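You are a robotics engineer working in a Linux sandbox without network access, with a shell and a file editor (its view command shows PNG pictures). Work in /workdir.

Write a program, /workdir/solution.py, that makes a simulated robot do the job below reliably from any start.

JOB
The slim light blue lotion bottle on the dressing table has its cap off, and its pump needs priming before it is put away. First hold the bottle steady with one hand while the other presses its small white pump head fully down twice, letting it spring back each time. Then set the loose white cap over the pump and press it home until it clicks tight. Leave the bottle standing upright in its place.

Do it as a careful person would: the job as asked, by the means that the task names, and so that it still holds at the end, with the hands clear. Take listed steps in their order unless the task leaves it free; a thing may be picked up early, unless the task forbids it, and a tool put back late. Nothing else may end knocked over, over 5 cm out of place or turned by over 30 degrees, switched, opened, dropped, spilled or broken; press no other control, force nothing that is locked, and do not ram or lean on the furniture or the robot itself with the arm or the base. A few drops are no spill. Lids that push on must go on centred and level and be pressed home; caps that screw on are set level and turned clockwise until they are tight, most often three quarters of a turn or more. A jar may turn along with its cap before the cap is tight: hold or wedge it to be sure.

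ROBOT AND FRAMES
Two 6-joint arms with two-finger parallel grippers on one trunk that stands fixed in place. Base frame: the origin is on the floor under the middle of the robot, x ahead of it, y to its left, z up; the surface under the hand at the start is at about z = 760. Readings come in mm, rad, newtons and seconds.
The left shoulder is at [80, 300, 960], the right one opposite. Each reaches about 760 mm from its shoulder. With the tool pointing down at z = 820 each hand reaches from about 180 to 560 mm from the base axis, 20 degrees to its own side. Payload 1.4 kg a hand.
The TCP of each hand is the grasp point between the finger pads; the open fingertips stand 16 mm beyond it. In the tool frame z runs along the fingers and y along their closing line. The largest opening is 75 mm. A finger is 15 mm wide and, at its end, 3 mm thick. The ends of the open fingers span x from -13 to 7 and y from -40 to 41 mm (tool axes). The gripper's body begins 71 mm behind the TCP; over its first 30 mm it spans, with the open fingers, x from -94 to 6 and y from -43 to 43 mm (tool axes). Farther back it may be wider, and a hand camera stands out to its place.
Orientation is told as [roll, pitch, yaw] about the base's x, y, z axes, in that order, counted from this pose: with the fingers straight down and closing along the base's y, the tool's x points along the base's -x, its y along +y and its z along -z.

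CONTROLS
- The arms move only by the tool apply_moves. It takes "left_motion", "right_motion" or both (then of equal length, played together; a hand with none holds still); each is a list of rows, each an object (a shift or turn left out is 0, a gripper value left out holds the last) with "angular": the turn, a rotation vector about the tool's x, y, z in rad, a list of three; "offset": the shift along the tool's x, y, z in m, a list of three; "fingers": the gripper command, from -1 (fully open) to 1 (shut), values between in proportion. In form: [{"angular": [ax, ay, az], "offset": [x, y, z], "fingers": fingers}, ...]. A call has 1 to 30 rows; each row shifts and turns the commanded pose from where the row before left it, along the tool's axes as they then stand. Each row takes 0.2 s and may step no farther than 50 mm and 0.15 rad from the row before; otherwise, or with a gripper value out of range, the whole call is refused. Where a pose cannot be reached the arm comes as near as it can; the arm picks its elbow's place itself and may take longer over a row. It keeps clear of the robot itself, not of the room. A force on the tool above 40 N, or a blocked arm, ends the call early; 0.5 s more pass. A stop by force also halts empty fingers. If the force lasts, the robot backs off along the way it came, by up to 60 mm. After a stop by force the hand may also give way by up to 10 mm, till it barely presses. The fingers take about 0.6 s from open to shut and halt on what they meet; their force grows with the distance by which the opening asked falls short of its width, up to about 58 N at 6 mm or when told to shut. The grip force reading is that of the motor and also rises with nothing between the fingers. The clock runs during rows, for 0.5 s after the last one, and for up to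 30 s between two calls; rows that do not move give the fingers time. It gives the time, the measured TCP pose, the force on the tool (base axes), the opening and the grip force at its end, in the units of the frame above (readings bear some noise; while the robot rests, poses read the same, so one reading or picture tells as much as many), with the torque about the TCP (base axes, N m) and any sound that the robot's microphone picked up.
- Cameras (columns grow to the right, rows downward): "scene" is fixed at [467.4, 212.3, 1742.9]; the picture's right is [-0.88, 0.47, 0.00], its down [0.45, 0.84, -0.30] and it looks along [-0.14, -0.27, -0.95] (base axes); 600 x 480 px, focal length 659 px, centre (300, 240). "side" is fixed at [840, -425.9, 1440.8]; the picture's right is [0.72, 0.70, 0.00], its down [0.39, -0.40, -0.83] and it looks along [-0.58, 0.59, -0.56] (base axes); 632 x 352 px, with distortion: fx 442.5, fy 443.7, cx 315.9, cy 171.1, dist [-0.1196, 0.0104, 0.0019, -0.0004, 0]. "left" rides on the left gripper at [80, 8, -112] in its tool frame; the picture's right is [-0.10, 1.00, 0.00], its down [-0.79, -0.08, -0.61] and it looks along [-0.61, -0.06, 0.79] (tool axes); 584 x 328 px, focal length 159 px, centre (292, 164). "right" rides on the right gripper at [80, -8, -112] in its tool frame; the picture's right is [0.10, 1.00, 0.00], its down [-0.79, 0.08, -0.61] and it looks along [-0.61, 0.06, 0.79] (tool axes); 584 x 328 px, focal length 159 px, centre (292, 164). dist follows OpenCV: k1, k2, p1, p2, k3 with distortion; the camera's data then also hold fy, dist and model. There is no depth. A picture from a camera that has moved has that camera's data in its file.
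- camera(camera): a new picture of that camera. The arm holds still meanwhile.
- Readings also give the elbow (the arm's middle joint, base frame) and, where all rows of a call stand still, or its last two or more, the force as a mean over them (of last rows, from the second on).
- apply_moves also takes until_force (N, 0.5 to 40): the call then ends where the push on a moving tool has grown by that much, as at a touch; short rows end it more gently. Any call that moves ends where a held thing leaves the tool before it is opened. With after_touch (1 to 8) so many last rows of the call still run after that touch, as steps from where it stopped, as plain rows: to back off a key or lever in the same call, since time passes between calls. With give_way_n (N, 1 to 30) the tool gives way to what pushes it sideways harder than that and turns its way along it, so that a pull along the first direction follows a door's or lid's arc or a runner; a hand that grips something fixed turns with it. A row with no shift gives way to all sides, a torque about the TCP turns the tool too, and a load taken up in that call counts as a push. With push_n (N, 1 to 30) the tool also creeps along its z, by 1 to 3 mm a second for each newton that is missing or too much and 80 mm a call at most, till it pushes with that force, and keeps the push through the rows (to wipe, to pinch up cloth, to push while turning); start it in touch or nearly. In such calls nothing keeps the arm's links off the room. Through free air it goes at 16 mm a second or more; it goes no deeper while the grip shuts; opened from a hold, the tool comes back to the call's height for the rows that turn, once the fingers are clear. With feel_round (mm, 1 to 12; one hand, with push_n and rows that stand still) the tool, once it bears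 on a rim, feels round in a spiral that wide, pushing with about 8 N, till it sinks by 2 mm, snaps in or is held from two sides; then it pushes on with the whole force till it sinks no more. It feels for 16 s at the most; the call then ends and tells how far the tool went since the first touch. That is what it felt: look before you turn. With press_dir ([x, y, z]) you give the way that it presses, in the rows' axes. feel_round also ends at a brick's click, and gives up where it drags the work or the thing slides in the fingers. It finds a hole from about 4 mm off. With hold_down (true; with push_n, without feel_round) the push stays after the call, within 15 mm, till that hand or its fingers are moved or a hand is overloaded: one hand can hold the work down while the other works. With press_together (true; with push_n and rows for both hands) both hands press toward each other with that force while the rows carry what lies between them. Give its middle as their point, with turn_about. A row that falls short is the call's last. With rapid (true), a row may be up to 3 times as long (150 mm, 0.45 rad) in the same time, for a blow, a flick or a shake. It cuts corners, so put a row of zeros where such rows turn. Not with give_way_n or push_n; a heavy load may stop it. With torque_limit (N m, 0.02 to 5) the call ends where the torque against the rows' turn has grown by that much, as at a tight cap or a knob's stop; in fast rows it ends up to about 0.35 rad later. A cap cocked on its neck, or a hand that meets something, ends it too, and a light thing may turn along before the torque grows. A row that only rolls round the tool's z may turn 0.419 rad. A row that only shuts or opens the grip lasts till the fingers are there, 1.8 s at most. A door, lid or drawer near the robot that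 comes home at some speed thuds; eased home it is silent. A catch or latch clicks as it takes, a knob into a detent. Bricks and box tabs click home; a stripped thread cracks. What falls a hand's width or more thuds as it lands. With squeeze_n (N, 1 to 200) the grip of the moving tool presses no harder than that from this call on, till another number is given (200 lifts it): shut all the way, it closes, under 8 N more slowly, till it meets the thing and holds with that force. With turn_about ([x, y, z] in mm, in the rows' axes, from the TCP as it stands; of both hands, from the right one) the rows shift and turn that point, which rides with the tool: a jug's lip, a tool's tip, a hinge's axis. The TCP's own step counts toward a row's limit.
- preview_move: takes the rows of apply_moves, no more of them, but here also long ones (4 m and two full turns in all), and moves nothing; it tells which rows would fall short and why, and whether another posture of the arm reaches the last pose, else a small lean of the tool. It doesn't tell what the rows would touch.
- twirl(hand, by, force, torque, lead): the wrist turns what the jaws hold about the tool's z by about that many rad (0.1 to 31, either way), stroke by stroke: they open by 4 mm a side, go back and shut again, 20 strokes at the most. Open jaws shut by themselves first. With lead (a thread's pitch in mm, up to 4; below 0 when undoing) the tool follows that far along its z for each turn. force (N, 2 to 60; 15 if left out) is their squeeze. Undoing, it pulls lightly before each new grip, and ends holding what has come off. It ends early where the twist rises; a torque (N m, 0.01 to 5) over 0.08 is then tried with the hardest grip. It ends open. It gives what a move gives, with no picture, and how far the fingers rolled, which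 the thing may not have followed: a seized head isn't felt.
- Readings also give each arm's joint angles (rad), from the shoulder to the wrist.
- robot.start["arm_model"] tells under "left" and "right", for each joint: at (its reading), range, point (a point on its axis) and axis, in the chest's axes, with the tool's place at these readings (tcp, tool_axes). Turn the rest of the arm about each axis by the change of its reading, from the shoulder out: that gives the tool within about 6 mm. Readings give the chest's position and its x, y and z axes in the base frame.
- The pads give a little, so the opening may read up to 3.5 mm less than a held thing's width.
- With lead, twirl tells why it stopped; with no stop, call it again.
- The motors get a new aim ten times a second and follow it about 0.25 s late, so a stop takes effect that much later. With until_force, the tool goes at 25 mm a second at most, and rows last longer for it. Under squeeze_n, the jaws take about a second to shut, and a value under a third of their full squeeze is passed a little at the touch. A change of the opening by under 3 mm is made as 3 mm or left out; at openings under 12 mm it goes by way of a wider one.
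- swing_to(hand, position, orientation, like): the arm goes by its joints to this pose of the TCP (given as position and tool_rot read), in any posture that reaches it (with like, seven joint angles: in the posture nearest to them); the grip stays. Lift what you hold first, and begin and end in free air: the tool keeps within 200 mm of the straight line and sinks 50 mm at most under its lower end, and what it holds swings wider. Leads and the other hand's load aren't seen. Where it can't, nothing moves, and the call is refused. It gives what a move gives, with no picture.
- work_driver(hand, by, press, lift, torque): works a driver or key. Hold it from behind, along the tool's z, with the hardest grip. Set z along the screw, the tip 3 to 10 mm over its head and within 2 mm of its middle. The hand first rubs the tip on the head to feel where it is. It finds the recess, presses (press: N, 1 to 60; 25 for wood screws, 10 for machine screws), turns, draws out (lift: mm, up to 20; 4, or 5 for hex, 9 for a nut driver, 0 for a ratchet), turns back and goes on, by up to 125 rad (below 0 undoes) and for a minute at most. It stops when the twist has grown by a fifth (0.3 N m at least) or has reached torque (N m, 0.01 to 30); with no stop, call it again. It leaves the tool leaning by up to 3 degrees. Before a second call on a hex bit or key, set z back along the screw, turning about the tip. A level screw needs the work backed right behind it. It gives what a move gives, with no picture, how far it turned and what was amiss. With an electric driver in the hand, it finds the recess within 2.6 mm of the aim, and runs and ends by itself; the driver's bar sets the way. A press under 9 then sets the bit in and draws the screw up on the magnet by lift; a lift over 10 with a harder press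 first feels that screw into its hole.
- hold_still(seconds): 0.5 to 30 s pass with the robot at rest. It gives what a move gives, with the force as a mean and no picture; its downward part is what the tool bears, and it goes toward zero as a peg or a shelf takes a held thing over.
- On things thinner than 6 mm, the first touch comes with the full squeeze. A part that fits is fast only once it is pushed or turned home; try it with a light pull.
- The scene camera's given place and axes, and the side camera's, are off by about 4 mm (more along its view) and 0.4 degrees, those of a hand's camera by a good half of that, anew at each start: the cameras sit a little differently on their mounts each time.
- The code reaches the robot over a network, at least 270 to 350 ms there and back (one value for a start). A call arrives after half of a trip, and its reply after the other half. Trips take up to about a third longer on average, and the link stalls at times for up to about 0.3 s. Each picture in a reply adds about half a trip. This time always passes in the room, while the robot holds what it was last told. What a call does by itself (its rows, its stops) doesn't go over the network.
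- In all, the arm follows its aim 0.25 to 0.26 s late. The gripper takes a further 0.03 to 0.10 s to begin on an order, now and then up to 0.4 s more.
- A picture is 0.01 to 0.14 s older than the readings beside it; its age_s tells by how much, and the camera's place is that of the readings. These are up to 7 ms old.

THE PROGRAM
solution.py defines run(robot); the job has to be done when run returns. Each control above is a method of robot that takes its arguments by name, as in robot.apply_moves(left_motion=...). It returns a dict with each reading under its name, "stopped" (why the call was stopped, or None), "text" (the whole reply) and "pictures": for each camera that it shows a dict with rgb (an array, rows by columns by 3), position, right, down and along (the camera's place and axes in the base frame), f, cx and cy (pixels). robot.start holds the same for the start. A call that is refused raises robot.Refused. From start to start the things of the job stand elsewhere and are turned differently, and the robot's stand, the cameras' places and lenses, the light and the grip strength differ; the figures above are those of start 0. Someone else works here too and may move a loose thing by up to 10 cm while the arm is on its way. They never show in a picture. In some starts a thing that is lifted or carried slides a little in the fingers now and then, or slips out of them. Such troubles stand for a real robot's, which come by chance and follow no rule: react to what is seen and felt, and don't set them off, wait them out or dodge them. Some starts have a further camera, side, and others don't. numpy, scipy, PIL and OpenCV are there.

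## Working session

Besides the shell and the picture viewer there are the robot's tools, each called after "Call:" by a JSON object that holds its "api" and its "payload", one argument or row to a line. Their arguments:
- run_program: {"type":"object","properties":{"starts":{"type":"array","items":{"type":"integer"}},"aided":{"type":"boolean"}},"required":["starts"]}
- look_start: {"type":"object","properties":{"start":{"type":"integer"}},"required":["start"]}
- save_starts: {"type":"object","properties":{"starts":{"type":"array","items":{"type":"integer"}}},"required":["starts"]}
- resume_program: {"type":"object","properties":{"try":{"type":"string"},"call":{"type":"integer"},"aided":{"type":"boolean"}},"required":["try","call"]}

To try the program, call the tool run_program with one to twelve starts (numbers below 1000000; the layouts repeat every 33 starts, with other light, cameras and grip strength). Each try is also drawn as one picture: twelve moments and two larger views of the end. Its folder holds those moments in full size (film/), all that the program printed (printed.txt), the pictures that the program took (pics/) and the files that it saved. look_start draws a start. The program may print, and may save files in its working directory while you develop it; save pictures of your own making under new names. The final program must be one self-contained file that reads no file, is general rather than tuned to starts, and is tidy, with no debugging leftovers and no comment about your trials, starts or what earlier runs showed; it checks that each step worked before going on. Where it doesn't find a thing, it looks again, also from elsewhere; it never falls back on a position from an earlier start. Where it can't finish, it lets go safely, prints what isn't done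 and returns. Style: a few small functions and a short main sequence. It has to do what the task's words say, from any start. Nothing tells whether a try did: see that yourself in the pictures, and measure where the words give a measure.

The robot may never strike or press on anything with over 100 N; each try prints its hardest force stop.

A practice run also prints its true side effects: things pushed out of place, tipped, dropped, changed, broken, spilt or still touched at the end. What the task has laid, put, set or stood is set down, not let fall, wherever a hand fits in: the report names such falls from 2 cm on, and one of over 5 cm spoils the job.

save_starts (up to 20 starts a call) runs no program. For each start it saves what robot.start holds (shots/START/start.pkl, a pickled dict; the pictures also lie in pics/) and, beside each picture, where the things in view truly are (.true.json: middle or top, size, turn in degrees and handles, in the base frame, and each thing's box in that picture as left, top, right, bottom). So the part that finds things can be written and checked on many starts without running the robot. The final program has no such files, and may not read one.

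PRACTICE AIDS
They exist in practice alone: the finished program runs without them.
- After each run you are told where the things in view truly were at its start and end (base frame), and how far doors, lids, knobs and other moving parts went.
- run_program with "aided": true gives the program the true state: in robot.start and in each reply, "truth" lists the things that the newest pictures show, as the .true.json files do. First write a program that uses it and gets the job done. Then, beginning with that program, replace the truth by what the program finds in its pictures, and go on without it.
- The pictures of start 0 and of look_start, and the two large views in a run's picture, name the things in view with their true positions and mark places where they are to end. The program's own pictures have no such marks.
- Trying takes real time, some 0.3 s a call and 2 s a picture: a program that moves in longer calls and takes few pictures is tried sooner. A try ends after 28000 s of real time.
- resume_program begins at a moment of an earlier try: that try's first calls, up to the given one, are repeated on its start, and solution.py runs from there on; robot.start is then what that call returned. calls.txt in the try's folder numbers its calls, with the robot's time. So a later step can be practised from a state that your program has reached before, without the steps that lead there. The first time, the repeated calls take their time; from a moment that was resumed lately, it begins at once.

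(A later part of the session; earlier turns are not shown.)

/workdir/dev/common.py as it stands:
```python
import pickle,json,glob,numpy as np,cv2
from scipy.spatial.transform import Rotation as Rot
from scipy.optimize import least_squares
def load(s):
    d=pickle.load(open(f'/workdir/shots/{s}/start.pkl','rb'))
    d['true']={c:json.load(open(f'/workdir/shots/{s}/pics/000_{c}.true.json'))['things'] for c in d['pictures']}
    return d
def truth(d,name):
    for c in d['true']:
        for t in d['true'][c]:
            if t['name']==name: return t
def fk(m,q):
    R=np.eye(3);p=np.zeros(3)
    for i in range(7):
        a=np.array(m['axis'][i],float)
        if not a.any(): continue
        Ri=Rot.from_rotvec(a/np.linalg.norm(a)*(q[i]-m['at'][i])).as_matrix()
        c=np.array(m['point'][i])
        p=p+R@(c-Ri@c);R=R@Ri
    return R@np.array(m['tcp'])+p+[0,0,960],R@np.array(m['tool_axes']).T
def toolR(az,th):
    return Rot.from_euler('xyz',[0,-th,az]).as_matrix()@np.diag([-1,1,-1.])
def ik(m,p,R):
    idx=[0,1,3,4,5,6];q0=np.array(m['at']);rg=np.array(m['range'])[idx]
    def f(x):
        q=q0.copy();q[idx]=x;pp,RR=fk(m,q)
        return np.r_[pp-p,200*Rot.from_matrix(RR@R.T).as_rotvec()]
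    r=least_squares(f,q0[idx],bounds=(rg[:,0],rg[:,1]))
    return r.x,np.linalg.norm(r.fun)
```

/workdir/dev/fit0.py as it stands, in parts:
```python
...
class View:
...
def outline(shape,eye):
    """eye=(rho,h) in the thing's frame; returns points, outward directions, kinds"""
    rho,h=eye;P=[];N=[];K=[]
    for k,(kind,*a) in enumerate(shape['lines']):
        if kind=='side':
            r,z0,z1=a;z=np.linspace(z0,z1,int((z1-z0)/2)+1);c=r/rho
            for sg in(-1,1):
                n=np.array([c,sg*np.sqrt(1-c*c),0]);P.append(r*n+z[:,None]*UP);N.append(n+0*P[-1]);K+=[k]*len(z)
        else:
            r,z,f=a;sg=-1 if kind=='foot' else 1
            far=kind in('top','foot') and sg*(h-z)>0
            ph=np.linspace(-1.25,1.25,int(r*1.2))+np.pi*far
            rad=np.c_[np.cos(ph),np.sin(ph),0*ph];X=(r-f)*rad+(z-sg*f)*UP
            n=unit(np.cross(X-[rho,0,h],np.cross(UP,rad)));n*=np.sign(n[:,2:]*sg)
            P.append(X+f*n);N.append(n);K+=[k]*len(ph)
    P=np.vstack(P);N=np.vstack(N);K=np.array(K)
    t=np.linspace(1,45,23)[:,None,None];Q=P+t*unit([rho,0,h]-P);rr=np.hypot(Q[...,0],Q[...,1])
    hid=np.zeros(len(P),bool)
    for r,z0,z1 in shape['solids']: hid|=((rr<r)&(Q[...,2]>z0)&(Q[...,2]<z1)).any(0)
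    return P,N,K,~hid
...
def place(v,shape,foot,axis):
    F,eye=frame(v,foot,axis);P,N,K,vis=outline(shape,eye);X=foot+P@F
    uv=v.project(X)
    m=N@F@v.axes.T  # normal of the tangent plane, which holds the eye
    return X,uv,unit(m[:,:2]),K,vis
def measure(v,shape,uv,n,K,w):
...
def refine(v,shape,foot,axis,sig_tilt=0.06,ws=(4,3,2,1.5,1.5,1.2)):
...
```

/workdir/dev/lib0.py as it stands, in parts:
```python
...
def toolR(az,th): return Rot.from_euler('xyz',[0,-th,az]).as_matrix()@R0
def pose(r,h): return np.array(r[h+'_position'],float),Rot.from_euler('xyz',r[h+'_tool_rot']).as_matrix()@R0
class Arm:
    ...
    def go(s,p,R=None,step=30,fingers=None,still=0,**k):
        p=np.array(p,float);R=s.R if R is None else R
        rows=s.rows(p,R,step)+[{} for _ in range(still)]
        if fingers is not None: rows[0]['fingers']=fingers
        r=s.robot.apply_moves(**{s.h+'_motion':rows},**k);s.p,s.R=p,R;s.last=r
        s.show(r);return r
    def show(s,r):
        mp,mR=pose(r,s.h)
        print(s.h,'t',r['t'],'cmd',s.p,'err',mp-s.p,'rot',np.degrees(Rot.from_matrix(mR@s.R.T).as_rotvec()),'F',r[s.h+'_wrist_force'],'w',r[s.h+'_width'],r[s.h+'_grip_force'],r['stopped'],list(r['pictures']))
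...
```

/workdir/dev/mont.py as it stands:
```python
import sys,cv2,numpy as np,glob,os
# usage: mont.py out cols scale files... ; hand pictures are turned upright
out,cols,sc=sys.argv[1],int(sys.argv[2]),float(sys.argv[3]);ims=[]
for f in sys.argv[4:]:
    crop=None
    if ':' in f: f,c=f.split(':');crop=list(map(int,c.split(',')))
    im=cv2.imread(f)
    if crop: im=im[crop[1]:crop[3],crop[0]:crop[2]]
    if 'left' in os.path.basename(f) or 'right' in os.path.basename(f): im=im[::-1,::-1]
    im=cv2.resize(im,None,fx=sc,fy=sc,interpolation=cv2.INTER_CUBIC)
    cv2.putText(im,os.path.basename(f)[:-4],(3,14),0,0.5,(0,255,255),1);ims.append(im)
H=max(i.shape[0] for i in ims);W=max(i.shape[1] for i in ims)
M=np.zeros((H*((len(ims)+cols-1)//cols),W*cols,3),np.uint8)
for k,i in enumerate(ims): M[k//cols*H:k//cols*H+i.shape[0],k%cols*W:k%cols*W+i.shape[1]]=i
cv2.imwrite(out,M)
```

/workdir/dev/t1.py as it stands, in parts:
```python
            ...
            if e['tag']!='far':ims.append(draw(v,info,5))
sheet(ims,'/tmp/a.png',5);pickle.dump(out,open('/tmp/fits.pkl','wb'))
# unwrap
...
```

View /tmp/a.png

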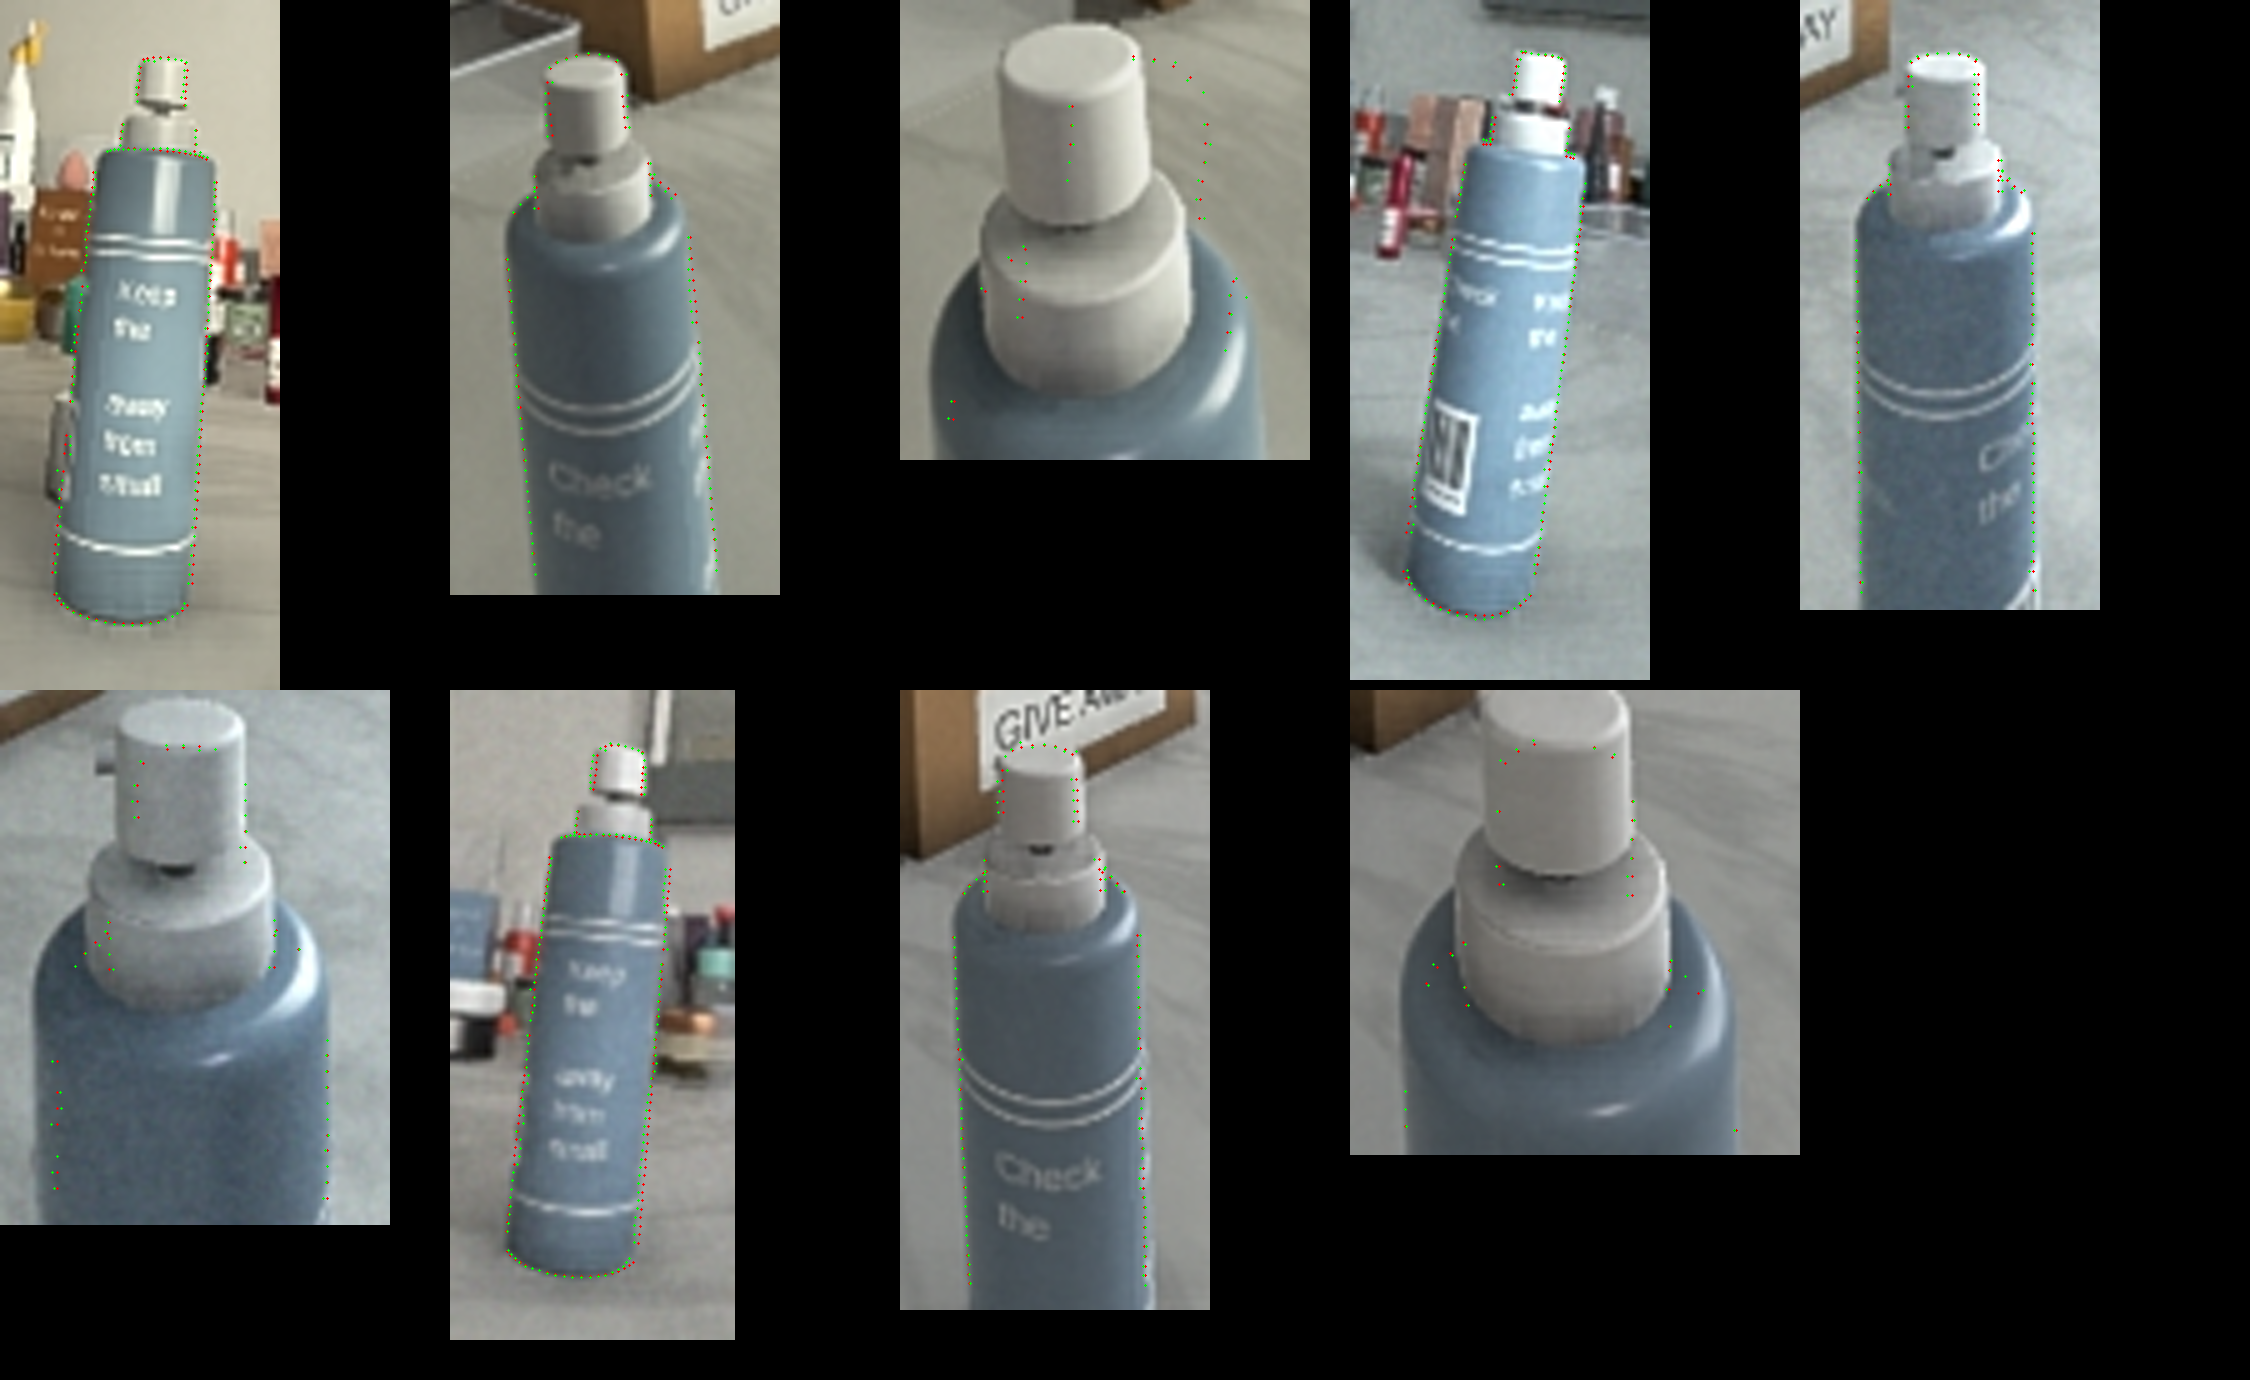

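```bash
cd /workdir/dev; cat > t2.py <<'E'
from fit0 import *
import pickle
np.set_printoptions(precision=2,suppress=True,linewidth=200)
names='rb ffoot zsh fsh rc zc rh r1 r2 r3 zh'.split()
p=np.array([17,2,106,4,10.7,106,7.2,82.7,79.1,14.8,119])
def mk(p):
    rb,ff,zs,fs,rc,zc,rh,r1,r2,r3,zh=p
    return dict(mid=60,lines=[('side',rb,4,100),('foot',rb,0,ff),('top',rb,zs,fs),('side',rc,108,114),('side',rh,121,131),('top',rh,133,1),('near',rc,zc,0),('ring',rb,r1,0),('ring',rb,r2,0),('ring',rb,r3,0),('near',rh,zh,0)],solids=[(16,0.5,105),(10,104,116),(6.5,119.5,132)])
import fit0
src=open('fit0.py').read().replace("int(r*1.2)","int(round(r/3.5))*4");exec(src)
D=[list(x) for x in pickle.load(open('/tmp/fits.pkl','rb')) if x[3]!='close']
for it in range(6):
    A=np.eye(len(p))*0.5;b=np.zeros(len(p));B=mk(p)
    for d in D:
        v=View(d[0]);d[1],d[2],I=refine(v,B,d[1],d[2],ws=(2,1.5,1.5,1.2))
        X,uv,n,K,vis=place(v,B,d[1],d[2]);off,wt=measure(v,B,uv,n,K,1.5);wt=I['wt']/(1+(off/.4)**2)/.36
        Jp=np.stack([((place(v,mk(p+1e-3*e),d[1],d[2])[1]-uv)*n).sum(1)*1e3 for e in np.eye(len(p))],1)
        J=I['J'];W=np.diag(wt);Wm=W-W@J@np.linalg.solve(J.T@W@J+np.diag([0,0,0,300,300]),J.T@W)
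        A+=Jp.T@Wm@Jp;b+=Jp.T@Wm@off
        if it==5: print(d[3],np.degrees(d[2][:2]),np.sqrt(np.diag(I['cov']))*[1,1,1,57,57],[round(float(np.median(off[(K==k)&(wt>0)])),2) if ((K==k)&(wt>0)).any() else None for k in range(len(B['lines']))])
    p=p+np.linalg.solve(A,b)
print(dict(zip(names,p.round(2).tolist())),np.sqrt(np.diag(np.linalg.inv(A))))
E
python3 t2.py
```

```text
far [-0.85 -0.59] [0.68 0.65 0.63 0.15 0.42] [0.09, 0.07, -0.04, -0.22, -0.21, -0.19, 0.01, 0.03, -0.07, 0.12, 0.05]
hold [-0.81 -0.29] [0.35 0.33 0.11 0.15 0.62] [0.05, 0.19, -0.04, -0.17, -0.04, -0.25, 0.15, -0.17, 0.06, 0.05, 0.12]
far [ 1.95 -0.45] [0.69 0.49 0.64 0.14 0.39] [-0.04, -0.05, -0.06, -0.07, 0.19, 0.17, -0.0, 0.06, -0.06, 0.05, 0.23]
over [ 2.43 -0.43] [0.38 0.27 0.43 0.15 0.79] [-0.04, None, 0.16, 0.0, -0.02, -0.07, -0.1, -0.07, 0.02, None, 0.23]
far [ 1.21 -2.44] [0.78 0.44 0.62 0.15 0.4 ] [0.0, 0.01, 0.23, -0.13, -0.07, -0.1, 0.05, 0.02, -0.1, 0.03, 0.04]
hold [ 1.  -3.3] [0.51 0.29 0.2  0.14 0.52] [0.05, 0.07, 0.28, 0.03, -0.27, -0.03, -0.02, -0.05, 0.06, 0.03, -0.74]
far [ 0.07 -6.56] [0.72 0.9  0.83 0.2  0.58] [0.01, -0.14, -0.82, -0.19, -0.67, -0.26, 0.6, 0.06, -0.02, -0.08, -0.23]
over [-3.16 -2.29] [0.36 0.47 0.42 0.16 0.96] [-0.27, None, 0.04, 0.01, 0.08, 0.07, 0.36, -0.14, -0.13, None, 0.36]
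far [-3.47 -2.51] [0.75 0.54 0.51 0.16 0.43] [-0.1, -0.0, 0.02, -0.41, 0.36, 0.11, -0.0, -0.03, -0.11, -0.04, 0.15]
hold [-3.62 -2.49] [0.39 0.3  0.11 0.16 0.64] [-0.08, -0.05, -0.09, 0.09, 0.27, -0.04, 0.04, 0.12, 0.02, -0.02, -0.14]
far [ 0.91 -3.85] [0.78 0.83 0.81 0.17 0.54] [0.02, -0.12, None, 0.77, -0.07, -0.31, 0.16, 0.19, -0.05, -0.17, 0.12]
over [-6.14  3.73] [0.36 0.39 0.67 0.14 0.92] [0.02, None, -0.55, 0.18, 0.11, 0.1, -0.92, 0.14, 0.13, None, -0.13]
{'rb': 16.56, 'ffoot': 3.88, 'zsh': 107.11, 'fsh': 4.04, 'rc': 10.6, 'zc': 107.31, 'rh': 7.52, 'r1': 83.8, 'r2': 80.02, 'r3': 15.4, 'zh': 120.61} [0.09 1.02 0.29 0.63 0.11 0.21 0.1  0.3  0.31 0.59 0.19]
```

```bash
cd /workdir; sed -i 's/^        print(s.h,.t.,r/        say(s.h,"t",r/' dev/lib0.py; cat >> dev/lib0.py <<'E'
def say(*a):
    with open('log.txt','a') as f: print(*a,file=f)
E
cat dev/lib0.py - > solution.py <<'E'
def run(robot):
    L=Arm(robot,'left');R=Arm(robot,'right');log=[]
    def shot(h):
        r=robot.camera(camera=h);log.append(dict(pic=r['pictures'][h],read={k:v for k,v in R.last.items() if k not in('pictures','text')}))
    L.go([420,150,900],toolR(0,0))
    R.go([420,-250,1000]);R.go([400,30,975],toolR(np.radians(85),np.radians(52)));shot('right')
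    L.go([420,190,900],toolR(np.radians(-90),0));R.go(R.p);shot('right')
    L.go([420,190,900],fingers=1,still=4);R.go(R.p);shot('right');shot('left')
    R.go([380,-300,1000],toolR(0,0))
    pickle.dump(log,open('log.pkl','wb'))
    for th,xy in((50,[520,60]),(25,[500,100])):
        L.go(xy+[850],toolR(np.radians(-30),np.radians(th)))
        r=L.go(xy+[810]);
        rows=L.rows(L.p-[0,0,60],L.R,3)
        r=robot.apply_moves(left_motion=rows,until_force=6);L.show(r);say(r['text'][:300])
        L.p=pose(r,'left')[0]
        for i in range(7): L.go(L.p-[0,0,4],still=2)
        L.go(L.p+[0,0,24],still=2)
        d=list(L.R.T@[0,0,-1])
        try:
            r=robot.apply_moves(left_motion=[{}]*15,push_n=28,press_dir=d);L.show(r);say(r['text'][:400])
        except robot.Refused as e: say('refused',e)
        L.go(L.p,still=2);L.go(L.p+[0,0,60]);L.go(L.p)
        L.p=pose(L.last,'left')[0]
E
```

```text
(no output)
```

Call:
{"api": "run_program", "payload": {
  "starts": [2],
  "aided": true
}}

```text
start 2: the program ran to its end; ended at 75 s after 42 calls; force stops 1, the hardest at 44 N; side effects: none; picture: runs/005_start2/film.png
truly, at the start (base frame, mm): face lotion bottle middle [369.0, -144.0, 818.0], turned 135.0 degrees; face lotion bottle pump middle [369.0, -144.0, 886.0], slid to -0.0 (shut 0.0, open 4.0); honey cream jar lid middle [625.0, 365.0, 797.0], turned -75.0 degrees; honey cream jar middle [625.0, 365.0, 780.0], turned -75.0 degrees; aloe cream jar lid middle [660.0, 280.0, 803.0], turned -15.0 degrees; face lotion bottle cap middle [440.0, 50.0, 775.0], turned -90.0 degrees; expired clay mask jar lid middle [640.0, 190.0, 798.0], turned -90.0 degrees; aloe cream jar middle [660.0, 280.0, 782.0], turned -15.0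 degrees; expired clay mask jar middle [640.0, 190.0, 781.0], turned -90.0 degrees; shea butter jar lid middle [678.0, 339.0, 795.0], turned -16.0 degrees; shea butter jar middle [678.0, 339.0, 779.0], turned -16.0 degrees; sleep cream jar lid middle [660.0, 445.0, 797.0], turned -132.0 degrees; give-away box middle [700.0, -320.0, 805.0], turned -92.0 degrees; lip balm stick cap middle [640.0, 110.0, 816.0], turned -90.0 degrees; sleep cream jar middle [660.0, 445.0, 781.0], turned -132.0 degrees; lip balm stick middle [640.0, 110.0, 792.0], turned -90.0 degrees
truly, at the end (base frame, mm): face lotion bottle middle [369.0, -144.0, 818.0], turned 135.0 degrees; face lotion bottle pump middle [369.0, -144.0, 886.0], slid to -0.0 (shut 0.0, open 4.0); face lotion bottle cap middle [440.0, 50.0, 775.0], turned -90.0 degrees; lip balm stick middle [640.0, 110.0, 792.0], turned -90.0 degrees; lip balm stick cap middle [640.0, 110.0, 816.0], turned -90.0 degrees; lip balm stick middle [660.0, 60.0, 792.0], turned -70.0 degrees; expired clay mask jar middle [640.0, 190.0, 781.0], turned -90.0 degrees; expired clay mask jar lid middle [640.0, 190.0, 798.0], turned -90.0 degrees; lip balm stick cap middle [660.0, 60.0, 816.0], turned -70.0 degrees; lip salve pot lid middle [705.0, 130.0, 777.0], turned -60.0 degrees; lip salve pot middle [705.0, 130.0, 769.0], turned -60.0 degrees; cooling gel jar middle [717.0, 57.0, 780.0], turned -22.0 degrees; cooling gel jar lid middle [717.0, 57.0, 798.0], turned -22.0 degrees; aloe cream jar middle [660.0, 280.0, 782.0], turned -15.0 degrees; aloe cream jar lid middle [660.0, 280.0, 803.0], turned -15.0 degrees; enzyme mask jar middle [702.0, 244.0, 773.0], turned 5.0 degrees
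truly, parts that move: face lotion bottle pump slides from 0 (shut) to 4 (open) mm: -0 at the start, -0 to -0 on the way, -0 at the end
```

```bash
cd /workdir; tail -n +8 runs/005_start2/log.txt | grep -v 'right_\|elbow\|grip_f\|_width\|joint' | cut -c1-170; python3 dev/mont.py /tmp/a.png 3 2.2 $(for f in $(ls runs/005_start2/pics/*right.png | tail -3); do echo $f:140,10,440,320; done)
```

```text
right t 21.2 cmd [ 380. -300. 1000.] err [-4.2  0.2 -2.8] rot [ 0.3 -0.7  0.7] F [-5.7, 1.5, -3.9] w 75.0 0.2 None []
left t 24.5 cmd [520.  60. 850.] err [1.6 1.1 5.5] rot [-0.2 -0.5  0.2] F [0.0, 0.9, 2.3] w 0.0 42.8 None []
left t 25.7 cmd [520.  60. 810.] err [1.  0.5 6.8] rot [-0.2 -0.5  0.1] F [0.6, 0.3, 2.0] w 0.0 42.8 None []
left t 30.3 cmd [520.  60. 810.] err [  4.2  -1.6 -40.7] rot [-0.5 -1.2  0.2] F [0.3, 1.0, -0.3] w 0.0 42.4 stopped in row 19 (left hand): the force on the tool changed b
t: 30.3
left_position: [524.2, 58.4, 769.3]
left_tool_rot: [0.004, -0.896, -0.524]
left_wrist_force: [0.3, 1.0, -0.3]
left_ft_torque: [-0.02, -0.03, -0.02]
rig
left t 31.7 cmd [524.2  58.4 765.3] err [-0.1  0.   3.9] rot [-0.5 -1.2  0.2] F [-0.8, 1.2, 2.1] w 0.0 42.6 None []
left t 33.1 cmd [524.2  58.4 761.3] err [1.1 0.1 7.8] rot [-0.7 -1.5  0.2] F [-1.8, 0.9, 2.7] w 0.0 42.9 None []
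left t 34.5 cmd [524.2  58.4 757.3] err [ 2.1 -0.5 11.4] rot [-0.8 -1.9  0.2] F [-3.6, 2.1, 5.0] w 0.0 43.1 None []
left t 36.0 cmd [524.2  58.4 753.3] err [ 3.6 -1.8 15.1] rot [-1.1 -2.3  0.1] F [-4.7, 2.5, 6.5] w 0.0 42.1 None []
left t 37.4 cmd [524.2  58.4 749.3] err [ 5.3 -2.9 18.7] rot [-1.4 -2.8  0.1] F [-6.2, 3.7, 7.5] w 0.0 42.5 None []
left t 38.8 cmd [524.2  58.4 745.3] err [ 6.  -3.2 22.5] rot [-1.5 -2.9  0.1] F [-10.1, 5.7, 12.5] w 0.0 43.1 None []
left t 40.2 cmd [524.2  58.4 741.3] err [ 6.1 -3.2 26.4] rot [-1.5 -2.9  0.1] F [-11.5, 6.5, 14.4] w 0.0 43.0 None []
left t 41.7 cmd [524.2  58.4 765.3] err [ 5.8 -2.7  3.2] rot [-1.4 -2.8  0.1] F [0.7, 0.8, -1.7] w 0.0 42.5 None []
left t 44.8 cmd [524.2  58.4 765.3] err [ 7.  -3.8  3.2] rot [-2.4 -2.3  0.1] F [-0.7, 0.5, 0.3] w 0.0 0.0 stopped in row 12 (left hand): the force on the tool passed its
t: 44.8
left_position: [531.2, 54.6, 768.5]
left_tool_rot: [-0.026, -0.928, -0.501]
left_wrist_force: [-0.7, 0.5, 0.3]
left_mean force: [-13.98, 7.93, 18.53]
left_ft_torque: [0.04, 0.07, 0.0]
left t 46.2 cmd [524.2  58.4 765.3] err [ 7.1 -3.9  3.3] rot [-2.3 -2.4  0.2] F [-1.7, 1.4, 1.5] w 0.0 0.1 None []
left t 47.5 cmd [524.2  58.4 825.3] err [ 3.4 -1.9 -3. ] rot [-2.3 -2.4  0.1] F [1.6, -1.6, -3.0] w 0.0 0.1 None []
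left t 48.5 cmd [524.2  58.4 825.3] err [ 3.4 -1.9 -3.1] rot [-2.3 -2.4  0.1] F [1.8, 0.6, -1.0] w 0.0 0.1 None []
left t 50.1 cmd [500. 100. 850.] err [ 0.  -1.1  4.6] rot [-2.7 -3.2 -0. ] F [0.0, -0.4, 0.0] w 0.0 0.0 None []
left t 51.3 cmd [500. 100. 810.] err [ 3.1 -2.8  7.5] rot [-2.6 -3.  -0. ] F [-2.1, 0.3, 2.3] w 0.0 0.1 None []
left t 56.0 cmd [500. 100. 810.] err [  4.   -4.3 -35.9] rot [-2.7 -3.1 -0. ] F [0.8, -0.3, 0.3] w 0.0 0.0 stopped in row 19 (left hand): the force on the tool changed by
t: 56.0
left_position: [504.0, 95.7, 774.1]
left_tool_rot: [-0.016, -0.506, -0.517]
left_wrist_force: [0.8, -0.3, 0.3]
left_ft_torque: [0.02, 0.03, 0.03]
left t 57.4 cmd [504.   95.7 770.1] err [ 0.6 -0.7  3.4] rot [-2.8 -3.3 -0.1] F [-1.6, 0.4, 1.9] w 0.0 0.0 None []
left t 58.8 cmd [504.   95.7 766.1] err [ 0.4 -1.1  7.4] rot [-2.8 -3.3 -0.1] F [-0.4, 1.9, 2.7] w 0.0 0.1 None []
left t 60.2 cmd [504.   95.7 762.1] err [ 0.3 -1.4 11.6] rot [-2.8 -3.3 -0.1] F [-3.9, 1.7, 4.8] w 0.0 0.1 None []
left t 61.7 cmd [504.   95.7 758.1] err [ 0.5 -1.  15.4] rot [-2.8 -3.3 -0.1] F [-4.7, 2.3, 7.6] w 0.0 0.0 None []
left t 63.1 cmd [504.   95.7 754.1] err [ 0.5 -1.  19.3] rot [-2.7 -3.2 -0.1] F [-5.4, 3.0, 10.1] w 0.0 0.0 None []
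left t 64.5 cmd [504.   95.7 750.1] err [ 0.5 -1.  23.1] rot [-2.7 -3.2 -0.1] F [-6.9, 4.5, 11.5] w 0.0 0.0 None []
left t 65.9 cmd [504.   95.7 746.1] err [ 0.4 -1.1 26.6] rot [-2.7 -3.2 -0.1] F [-9.3, 4.7, 13.4] w 0.0 0.0 None []
left t 67.4 cmd [504.   95.7 770.1] err [ 0.8 -0.9  3.6] rot [-2.7 -3.2  0. ] F [-0.8, -0.4, 2.5] w 0.0 0.1 None []
left t 71.2 cmd [504.   95.7 770.1] err [ 0.7 -1.7  1.7] rot [-3.2 -2.3  0. ] F [-18.2, 9.8, 27.3] w 0.0 0.1 None []
t: 71.2
left_position: [504.7, 94.0, 771.8]
left_tool_rot: [-0.033, -0.499, -0.508]
left_wrist_force: [-18.2, 9.8, 27.3]
left_mean force: [-13.68, 7.11, 20.57]
left_ft_torque: [-0.16, -0.08, -0.1]
left t 72.6 cmd [504.   95.7 770.1] err [ 0.7 -1.7  1.7] rot [-3.3 -2.2 -0. ] F [-17.7, 10.0, 27.5] w 0.0 0.0 None []
left t 73.9 cmd [504.   95.7 830.1] err [ -1.9  -0.3 -56. ] rot [-3.  -2.3  0.1] F [6.8, -2.8, -1.6] w 0.0 0.2 None []
left t 74.9 cmd [504.   95.7 830.1] err [ -1.8  -0.4 -56. ] rot [-2.8 -2.5  0.1] F [4.0, -0.6, -1.5] w 0.0 0.1 None []
```

View /tmp/a.png

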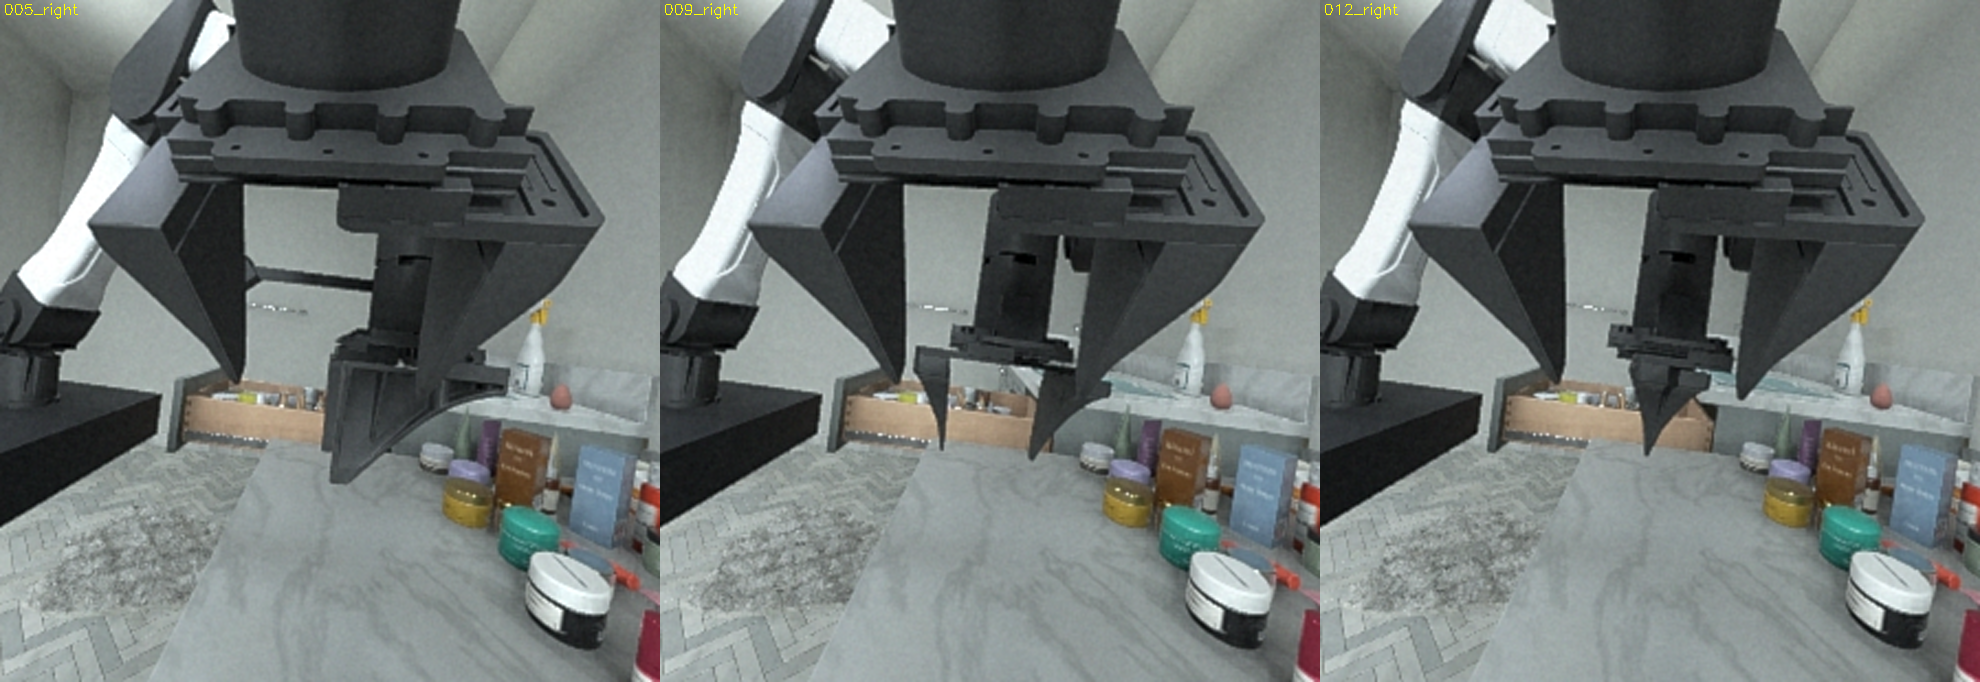

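```bash
cd /workdir; cat dev/lib0.py - > solution.py <<'E'
def run(robot):
    log=[];rng=np.random.default_rng(1)
    for h,sy in(('left',1),('right',-1)):
        a=Arm(robot,h);home=a.p+[-40,0,80];Rh=a.R
        def go(p,R=None,tag='',**k):
            r=a.go(p,R,**k);log.append((h,tag,a.p.copy(),a.R.copy(),{k:v for k,v in r.items() if k not in('pictures','text','truth')}))
        go(home)
        for th in(30,55):
            base=np.array([490,60*sy,990.]);R=toolR(-sy*np.radians(30),np.radians(th))
            go(base,R,fingers=1)
            for i in range(16):
                s=[30,6,3,2][i%4]
                if i%4==0: go(base+rng.uniform(-s,s,3),Rot.from_rotvec(rng.normal(0,.1,3)).as_matrix()@R,'big',still=3)
                else: go(a.p+rng.normal(0,s,3),Rot.from_rotvec(rng.normal(0,.01,3)).as_matrix()@a.R,'small',still=3)
        R=toolR(-sy*np.radians(15),np.radians(45));p=np.array([520,190*sy,800.]) if sy>0 else np.array([520,-260,800.])
        go(p+[0,0,190],R);go(p);go(p-[0,0,30])
        for i in range(6): go(a.p+Rot.from_euler('z',-sy*.26).apply([-2.5,0,-9]),tag='press',still=4)
        for i in range(4): go(a.p+[0,8*(-1)**i*(1+(i>0)),0],tag='press',still=4)
        go(p);go(home,Rh)
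    pickle.dump((log,robot.start['arm_model']),open('log.pkl','wb'))
E
```

```text
(no output)
```

Call:
{"api": "run_program", "payload": {
  "starts": [0,10]
}}

```text
start 0: the program ran to its end; ended at 173 s after 100 calls; force stops 2, the hardest at 42 N; side effects: none; picture: runs/006_start0/film.png
truly, at the start (base frame, mm): face lotion bottle middle [477.0, 45.0, 818.0], turned -167.0 degrees; face lotion bottle pump middle [477.0, 45.0, 886.0], slid to -0.0 (shut 0.0, open 4.0); face lotion bottle cap middle [490.0, 100.0, 775.0], turned -90.0 degrees; expired clay mask jar lid middle [690.0, 240.0, 798.0], turned -90.0 degrees; honey cream jar lid middle [675.0, 415.0, 797.0], turned -75.0 degrees; expired clay mask jar middle [690.0, 240.0, 781.0], turned -90.0 degrees; honey cream jar middle [675.0, 415.0, 780.0], turned -75.0 degrees; aloe cream jar lid middle [710.0, 330.0, 803.0], turned -15.0 degrees; aloe cream jar middle [710.0, 330.0, 782.0], turned -15.0 degrees; lip balm stick cap middle [690.0, 160.0, 816.0], turned -90.0 degrees; lip balm stick middle [690.0, 160.0, 792.0], turned -90.0 degrees; shea butter jar lid middle [728.0, 389.0, 795.0], turned -16.0 degrees; shea butter jar middle [728.0, 389.0, 779.0], turned -16.0 degrees; give-away box middle [750.0, -270.0, 805.0], turned -92.0 degrees; enzyme mask jar lid middle [752.0, 294.0, 783.0], turned 5.0 degrees; lip balm stick cap middle [710.0, 110.0, 816.0], turned -70.0 degrees
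truly, at the end (base frame, mm): face lotion bottle middle [477.0, 45.0, 818.0], turned -167.0 degrees; face lotion bottle pump middle [477.0, 45.0, 886.0], slid to -0.0 (shut 0.0, open 4.0); face lotion bottle cap middle [490.0, 100.0, 775.0], turned -90.0 degrees; honey cream jar lid middle [675.0, 415.0, 797.0], turned -75.0 degrees; expired clay mask jar lid middle [690.0, 240.0, 798.0], turned -90.0 degrees; honey cream jar middle [675.0, 415.0, 780.0], turned -75.0 degrees; expired clay mask jar middle [690.0, 240.0, 781.0], turned -90.0 degrees; aloe cream jar lid middle [710.0, 330.0, 803.0], turned -15.0 degrees; lip balm stick cap middle [690.0, 160.0, 816.0], turned -90.0 degrees; aloe cream jar middle [710.0, 330.0, 782.0], turned -15.0 degrees; lip balm stick middle [690.0, 160.0, 792.0], turned -90.0 degrees; shea butter jar lid middle [728.0, 389.0, 795.0], turned -16.0 degrees; shea butter jar middle [728.0, 389.0, 779.0], turned -16.0 degrees; lip balm stick cap middle [710.0, 110.0, 816.0], turned -70.0 degrees; sleep cream jar lid middle [710.0, 495.0, 797.0], turned -132.0 degrees; enzyme mask jar lid middle [752.0, 294.0, 783.0], turned 5.0 degrees
truly, parts that move: face lotion bottle pump slides from 0 (shut) to 4 (open) mm: -0 at the start, -0 to -0 on the way, -0 at the end; upper table drawer slides from 0 (shut) to 460 (open) mm: 0 at the start, 0 to 0 on the way, 0 at the end

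start 10: the program ran to its end; ended at 175 s after 100 calls; force stops 1, the hardest at 43 N; side effects: none; picture: runs/006_start10/film.png
truly, at the start (base frame, mm): face lotion bottle middle [506.0, 18.0, 818.0], turned 42.0 degrees; face lotion bottle pump middle [506.0, 18.0, 886.0], slid to -0.0 (shut 0.0, open 4.0); face lotion bottle cap middle [490.0, 100.0, 775.0], turned -90.0 degrees; expired clay mask jar lid middle [690.0, 240.0, 798.0], turned -90.0 degrees; honey cream jar lid middle [675.0, 415.0, 797.0], turned -75.0 degrees; expired clay mask jar middle [690.0, 240.0, 781.0], turned -90.0 degrees; honey cream jar middle [675.0, 415.0, 780.0], turned -75.0 degrees; aloe cream jar lid middle [710.0, 330.0, 803.0], turned -15.0 degrees; lip balm stick cap middle [690.0, 160.0, 816.0], turned -90.0 degrees; aloe cream jar middle [710.0, 330.0, 782.0], turned -15.0 degrees; lip balm stick middle [690.0, 160.0, 792.0], turned -90.0 degrees; shea butter jar lid middle [728.0, 389.0, 795.0], turned -16.0 degrees; shea butter jar middle [728.0, 389.0, 779.0], turned -16.0 degrees; enzyme mask jar lid middle [752.0, 294.0, 783.0], turned 5.0 degrees; give-away box middle [750.0, -270.0, 805.0], turned -92.0 degrees; lip balm stick cap middle [710.0, 110.0, 816.0], turned -70.0 degrees
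truly, at the end (base frame, mm): face lotion bottle middle [506.0, 18.0, 818.0], turned 42.0 degrees; face lotion bottle pump middle [506.0, 18.0, 886.0], slid to -0.0 (shut 0.0, open 4.0); face lotion bottle cap middle [490.0, 100.0, 775.0], turned -90.0 degrees; expired clay mask jar lid middle [690.0, 240.0, 798.0], turned -90.0 degrees; honey cream jar lid middle [675.0, 415.0, 797.0], turned -75.0 degrees; expired clay mask jar middle [690.0, 240.0, 781.0], turned -90.0 degrees; honey cream jar middle [675.0, 415.0, 780.0], turned -75.0 degrees; aloe cream jar lid middle [710.0, 330.0, 803.0], turned -15.0 degrees; lip balm stick cap middle [690.0, 160.0, 816.0], turned -90.0 degrees; aloe cream jar middle [710.0, 330.0, 782.0], turned -15.0 degrees; lip balm stick middle [690.0, 160.0, 792.0], turned -90.0 degrees; give-away box middle [750.0, -270.0, 805.0], turned -92.0 degrees; shea butter jar lid middle [728.0, 389.0, 795.0], turned -16.0 degrees; lip balm stick cap middle [710.0, 110.0, 816.0], turned -70.0 degrees; shea butter jar middle [728.0, 389.0, 779.0], turned -16.0 degrees
truly, parts that move: face lotion bottle pump slides from 0 (shut) to 4 (open) mm: -0 at the start, -0 to -0 on the way, -0 at the end; kitchen scale tare button slides from 0 (shut) to 2 (open) mm: -0 at the start, -0 to -0 on the way, -0 at the end; upper table drawer slides from 0 (shut) to 460 (open) mm: 0 at the start, 0 to 0 on the way, 0 at the end
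```

```bash
cd /workdir/dev; cat > t3.py <<'E'
from common import *
np.set_printoptions(precision=2,suppress=True,linewidth=200)
R0=np.diag([-1.,1,-1]);idx=[0,1,3,4,5,6]
def jac(m,q):
    p,R=fk(m,q);J=[]
    for i in idx:
        d=np.array(q,float);d[i]+=1e-5;p2,R2=fk(m,d);J.append(np.r_[p2-p,Rot.from_matrix(R2@R.T).as_rotvec()]/1e-5)
    return np.array(J).T
import matplotlib;matplotlib.use('Agg');import matplotlib.pyplot as plt
fig,ax=plt.subplots(4,6,figsize=(18,10));k=0
for s in(0,10):
    log,M=pickle.load(open(f'../runs/006_start{s}/log.pkl','rb'))
    for h in('left','right'):
        m=M[h];O=[];T=[];D=[];E=[];tags=[];qp=None
        for hh,tag,pc,Rc,r in log:
            if hh!=h: continue
            if r['stopped']: break
            q=np.array(r[h+'_joint angles']);p=np.array(r[h+'_position']);R=Rot.from_euler('xyz',r[h+'_tool_rot']).as_matrix()@R0
            if tag:
                J=jac(m,q);E.append(fk(m,q)[0]-p)
                O.append(np.linalg.solve(J,np.r_[pc-p,Rot.from_matrix(Rc@R.T).as_rotvec()]))
                T.append(-J.T@np.r_[np.array(r.get(h+'_mean force',r[h+'_wrist_force']))/1000,r[h+'_ft_torque']]);D.append((q-qp)[idx]);tags.append(tag)
                if tag=='press' and s==0: print(h,pc-p,r[h+'_mean force'],r[h+'_ft_torque'])
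            qp=q
        O,T,D=map(np.array,(O,T,D));pr=np.array(tags)=='press'
        print(s,h,'fk err',np.abs(E).max(0),'K',(O*T).sum(0)/(O*O).sum(0))
        for j in range(6): ax[k,j].scatter(np.arcsinh(D[~pr,j]*300),O[~pr,j]*1000,s=9);ax[k,j].grid()
        k+=1
plt.tight_layout();plt.savefig('/tmp/a.png',dpi=80)
E
python3 t3.py
```

```text
Traceback (most recent call last):
  File "/workdir/dev/t3.py", line 9, in <module>
    import matplotlib;matplotlib.use('Agg');import matplotlib.pyplot as plt
    ^^^^^^^^^^^^^^^^^
ModuleNotFoundError: No module named 'matplotlib'
```

```bash
cd /workdir/dev; python3 - <<'E'
s=open('t3.py').read()
s=s.replace("import matplotlib;matplotlib.use('Agg');import matplotlib.pyplot as plt\n","").replace("fig,ax=plt.subplots(4,6,figsize=(18,10));k=0","IM=np.full((800,1500,3),255,np.uint8);k=0")
s=s.replace("for j in range(6): ax[k,j].scatter(np.arcsinh(D[~pr,j]*300),O[~pr,j]*1000,s=9);ax[k,j].grid()","""for j in range(6):
            cx,cy=125+250*j,100+200*k;cv2.line(IM,(cx,cy-90),(cx,cy+90),(150,)*3)
            for g in(-10,0,10):cv2.line(IM,(cx-110,cy+g*6),(cx+110,cy+g*6),(190,)*3)
            for a,b in zip(np.arcsinh(D[~pr,j]*500),O[~pr,j]*1000): cv2.circle(IM,(int(cx+a*18),int(cy-b*6)),2,(200,0,0),-1)""")
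s=s.replace("plt.tight_layout();plt.savefig('/tmp/a.png',dpi=80)","cv2.imwrite('/tmp/a.png',IM)")
open('t3.py','w').write(s)
E
python3 t3.py
```

```text
left [ -4.42   0.34 -10.7 ] [-1.77, 0.14, 5.44] [0.05, 0.11, 0.04]
left [ -7.03   0.79 -19.1 ] [-6.51, 0.92, 10.98] [0.03, 0.11, 0.05]
left [ -9.65   1.93 -27.3 ] [-10.7, 2.69, 17.15] [-0.01, 0.11, 0.0]
left [-13.26   3.47 -35.7 ] [-14.75, 3.56, 21.6] [-0.08, 0.11, -0.03]
0 left fk err [0.69 0.83 0.77] K [ 49.26  62.17  75.75 -13.76  -1.62   6.75]
right [ -5.52  -1.84 -21.5 ] [-8.63, -1.28, 15.9] [-0.1, 0.31, -0.08]
right [ -7.43  -2.49 -29.8 ] [-12.35, -1.59, 21.46] [-0.1, 0.47, 0.0]
right [ -9.65  -3.43 -38.  ] [-16.79, -2.59, 27.31] [-0.11, 0.56, -0.01]
right [-11.66  -3.57 -45.9 ] [-20.51, -3.19, 32.73] [-0.14, 0.55, -0.02]
0 right fk err [0.67 0.55 0.77] K [ 64.68  74.26 116.25 -21.61   7.52   8.21]
10 left fk err [0.64 0.5  0.86] K [ 36.64  67.71  83.01 -32.99  -6.05   6.49]
10 right fk err [0.48 0.71 0.83] K [ 70.88  69.43  87.47 -27.54  -3.54  10.53]
```

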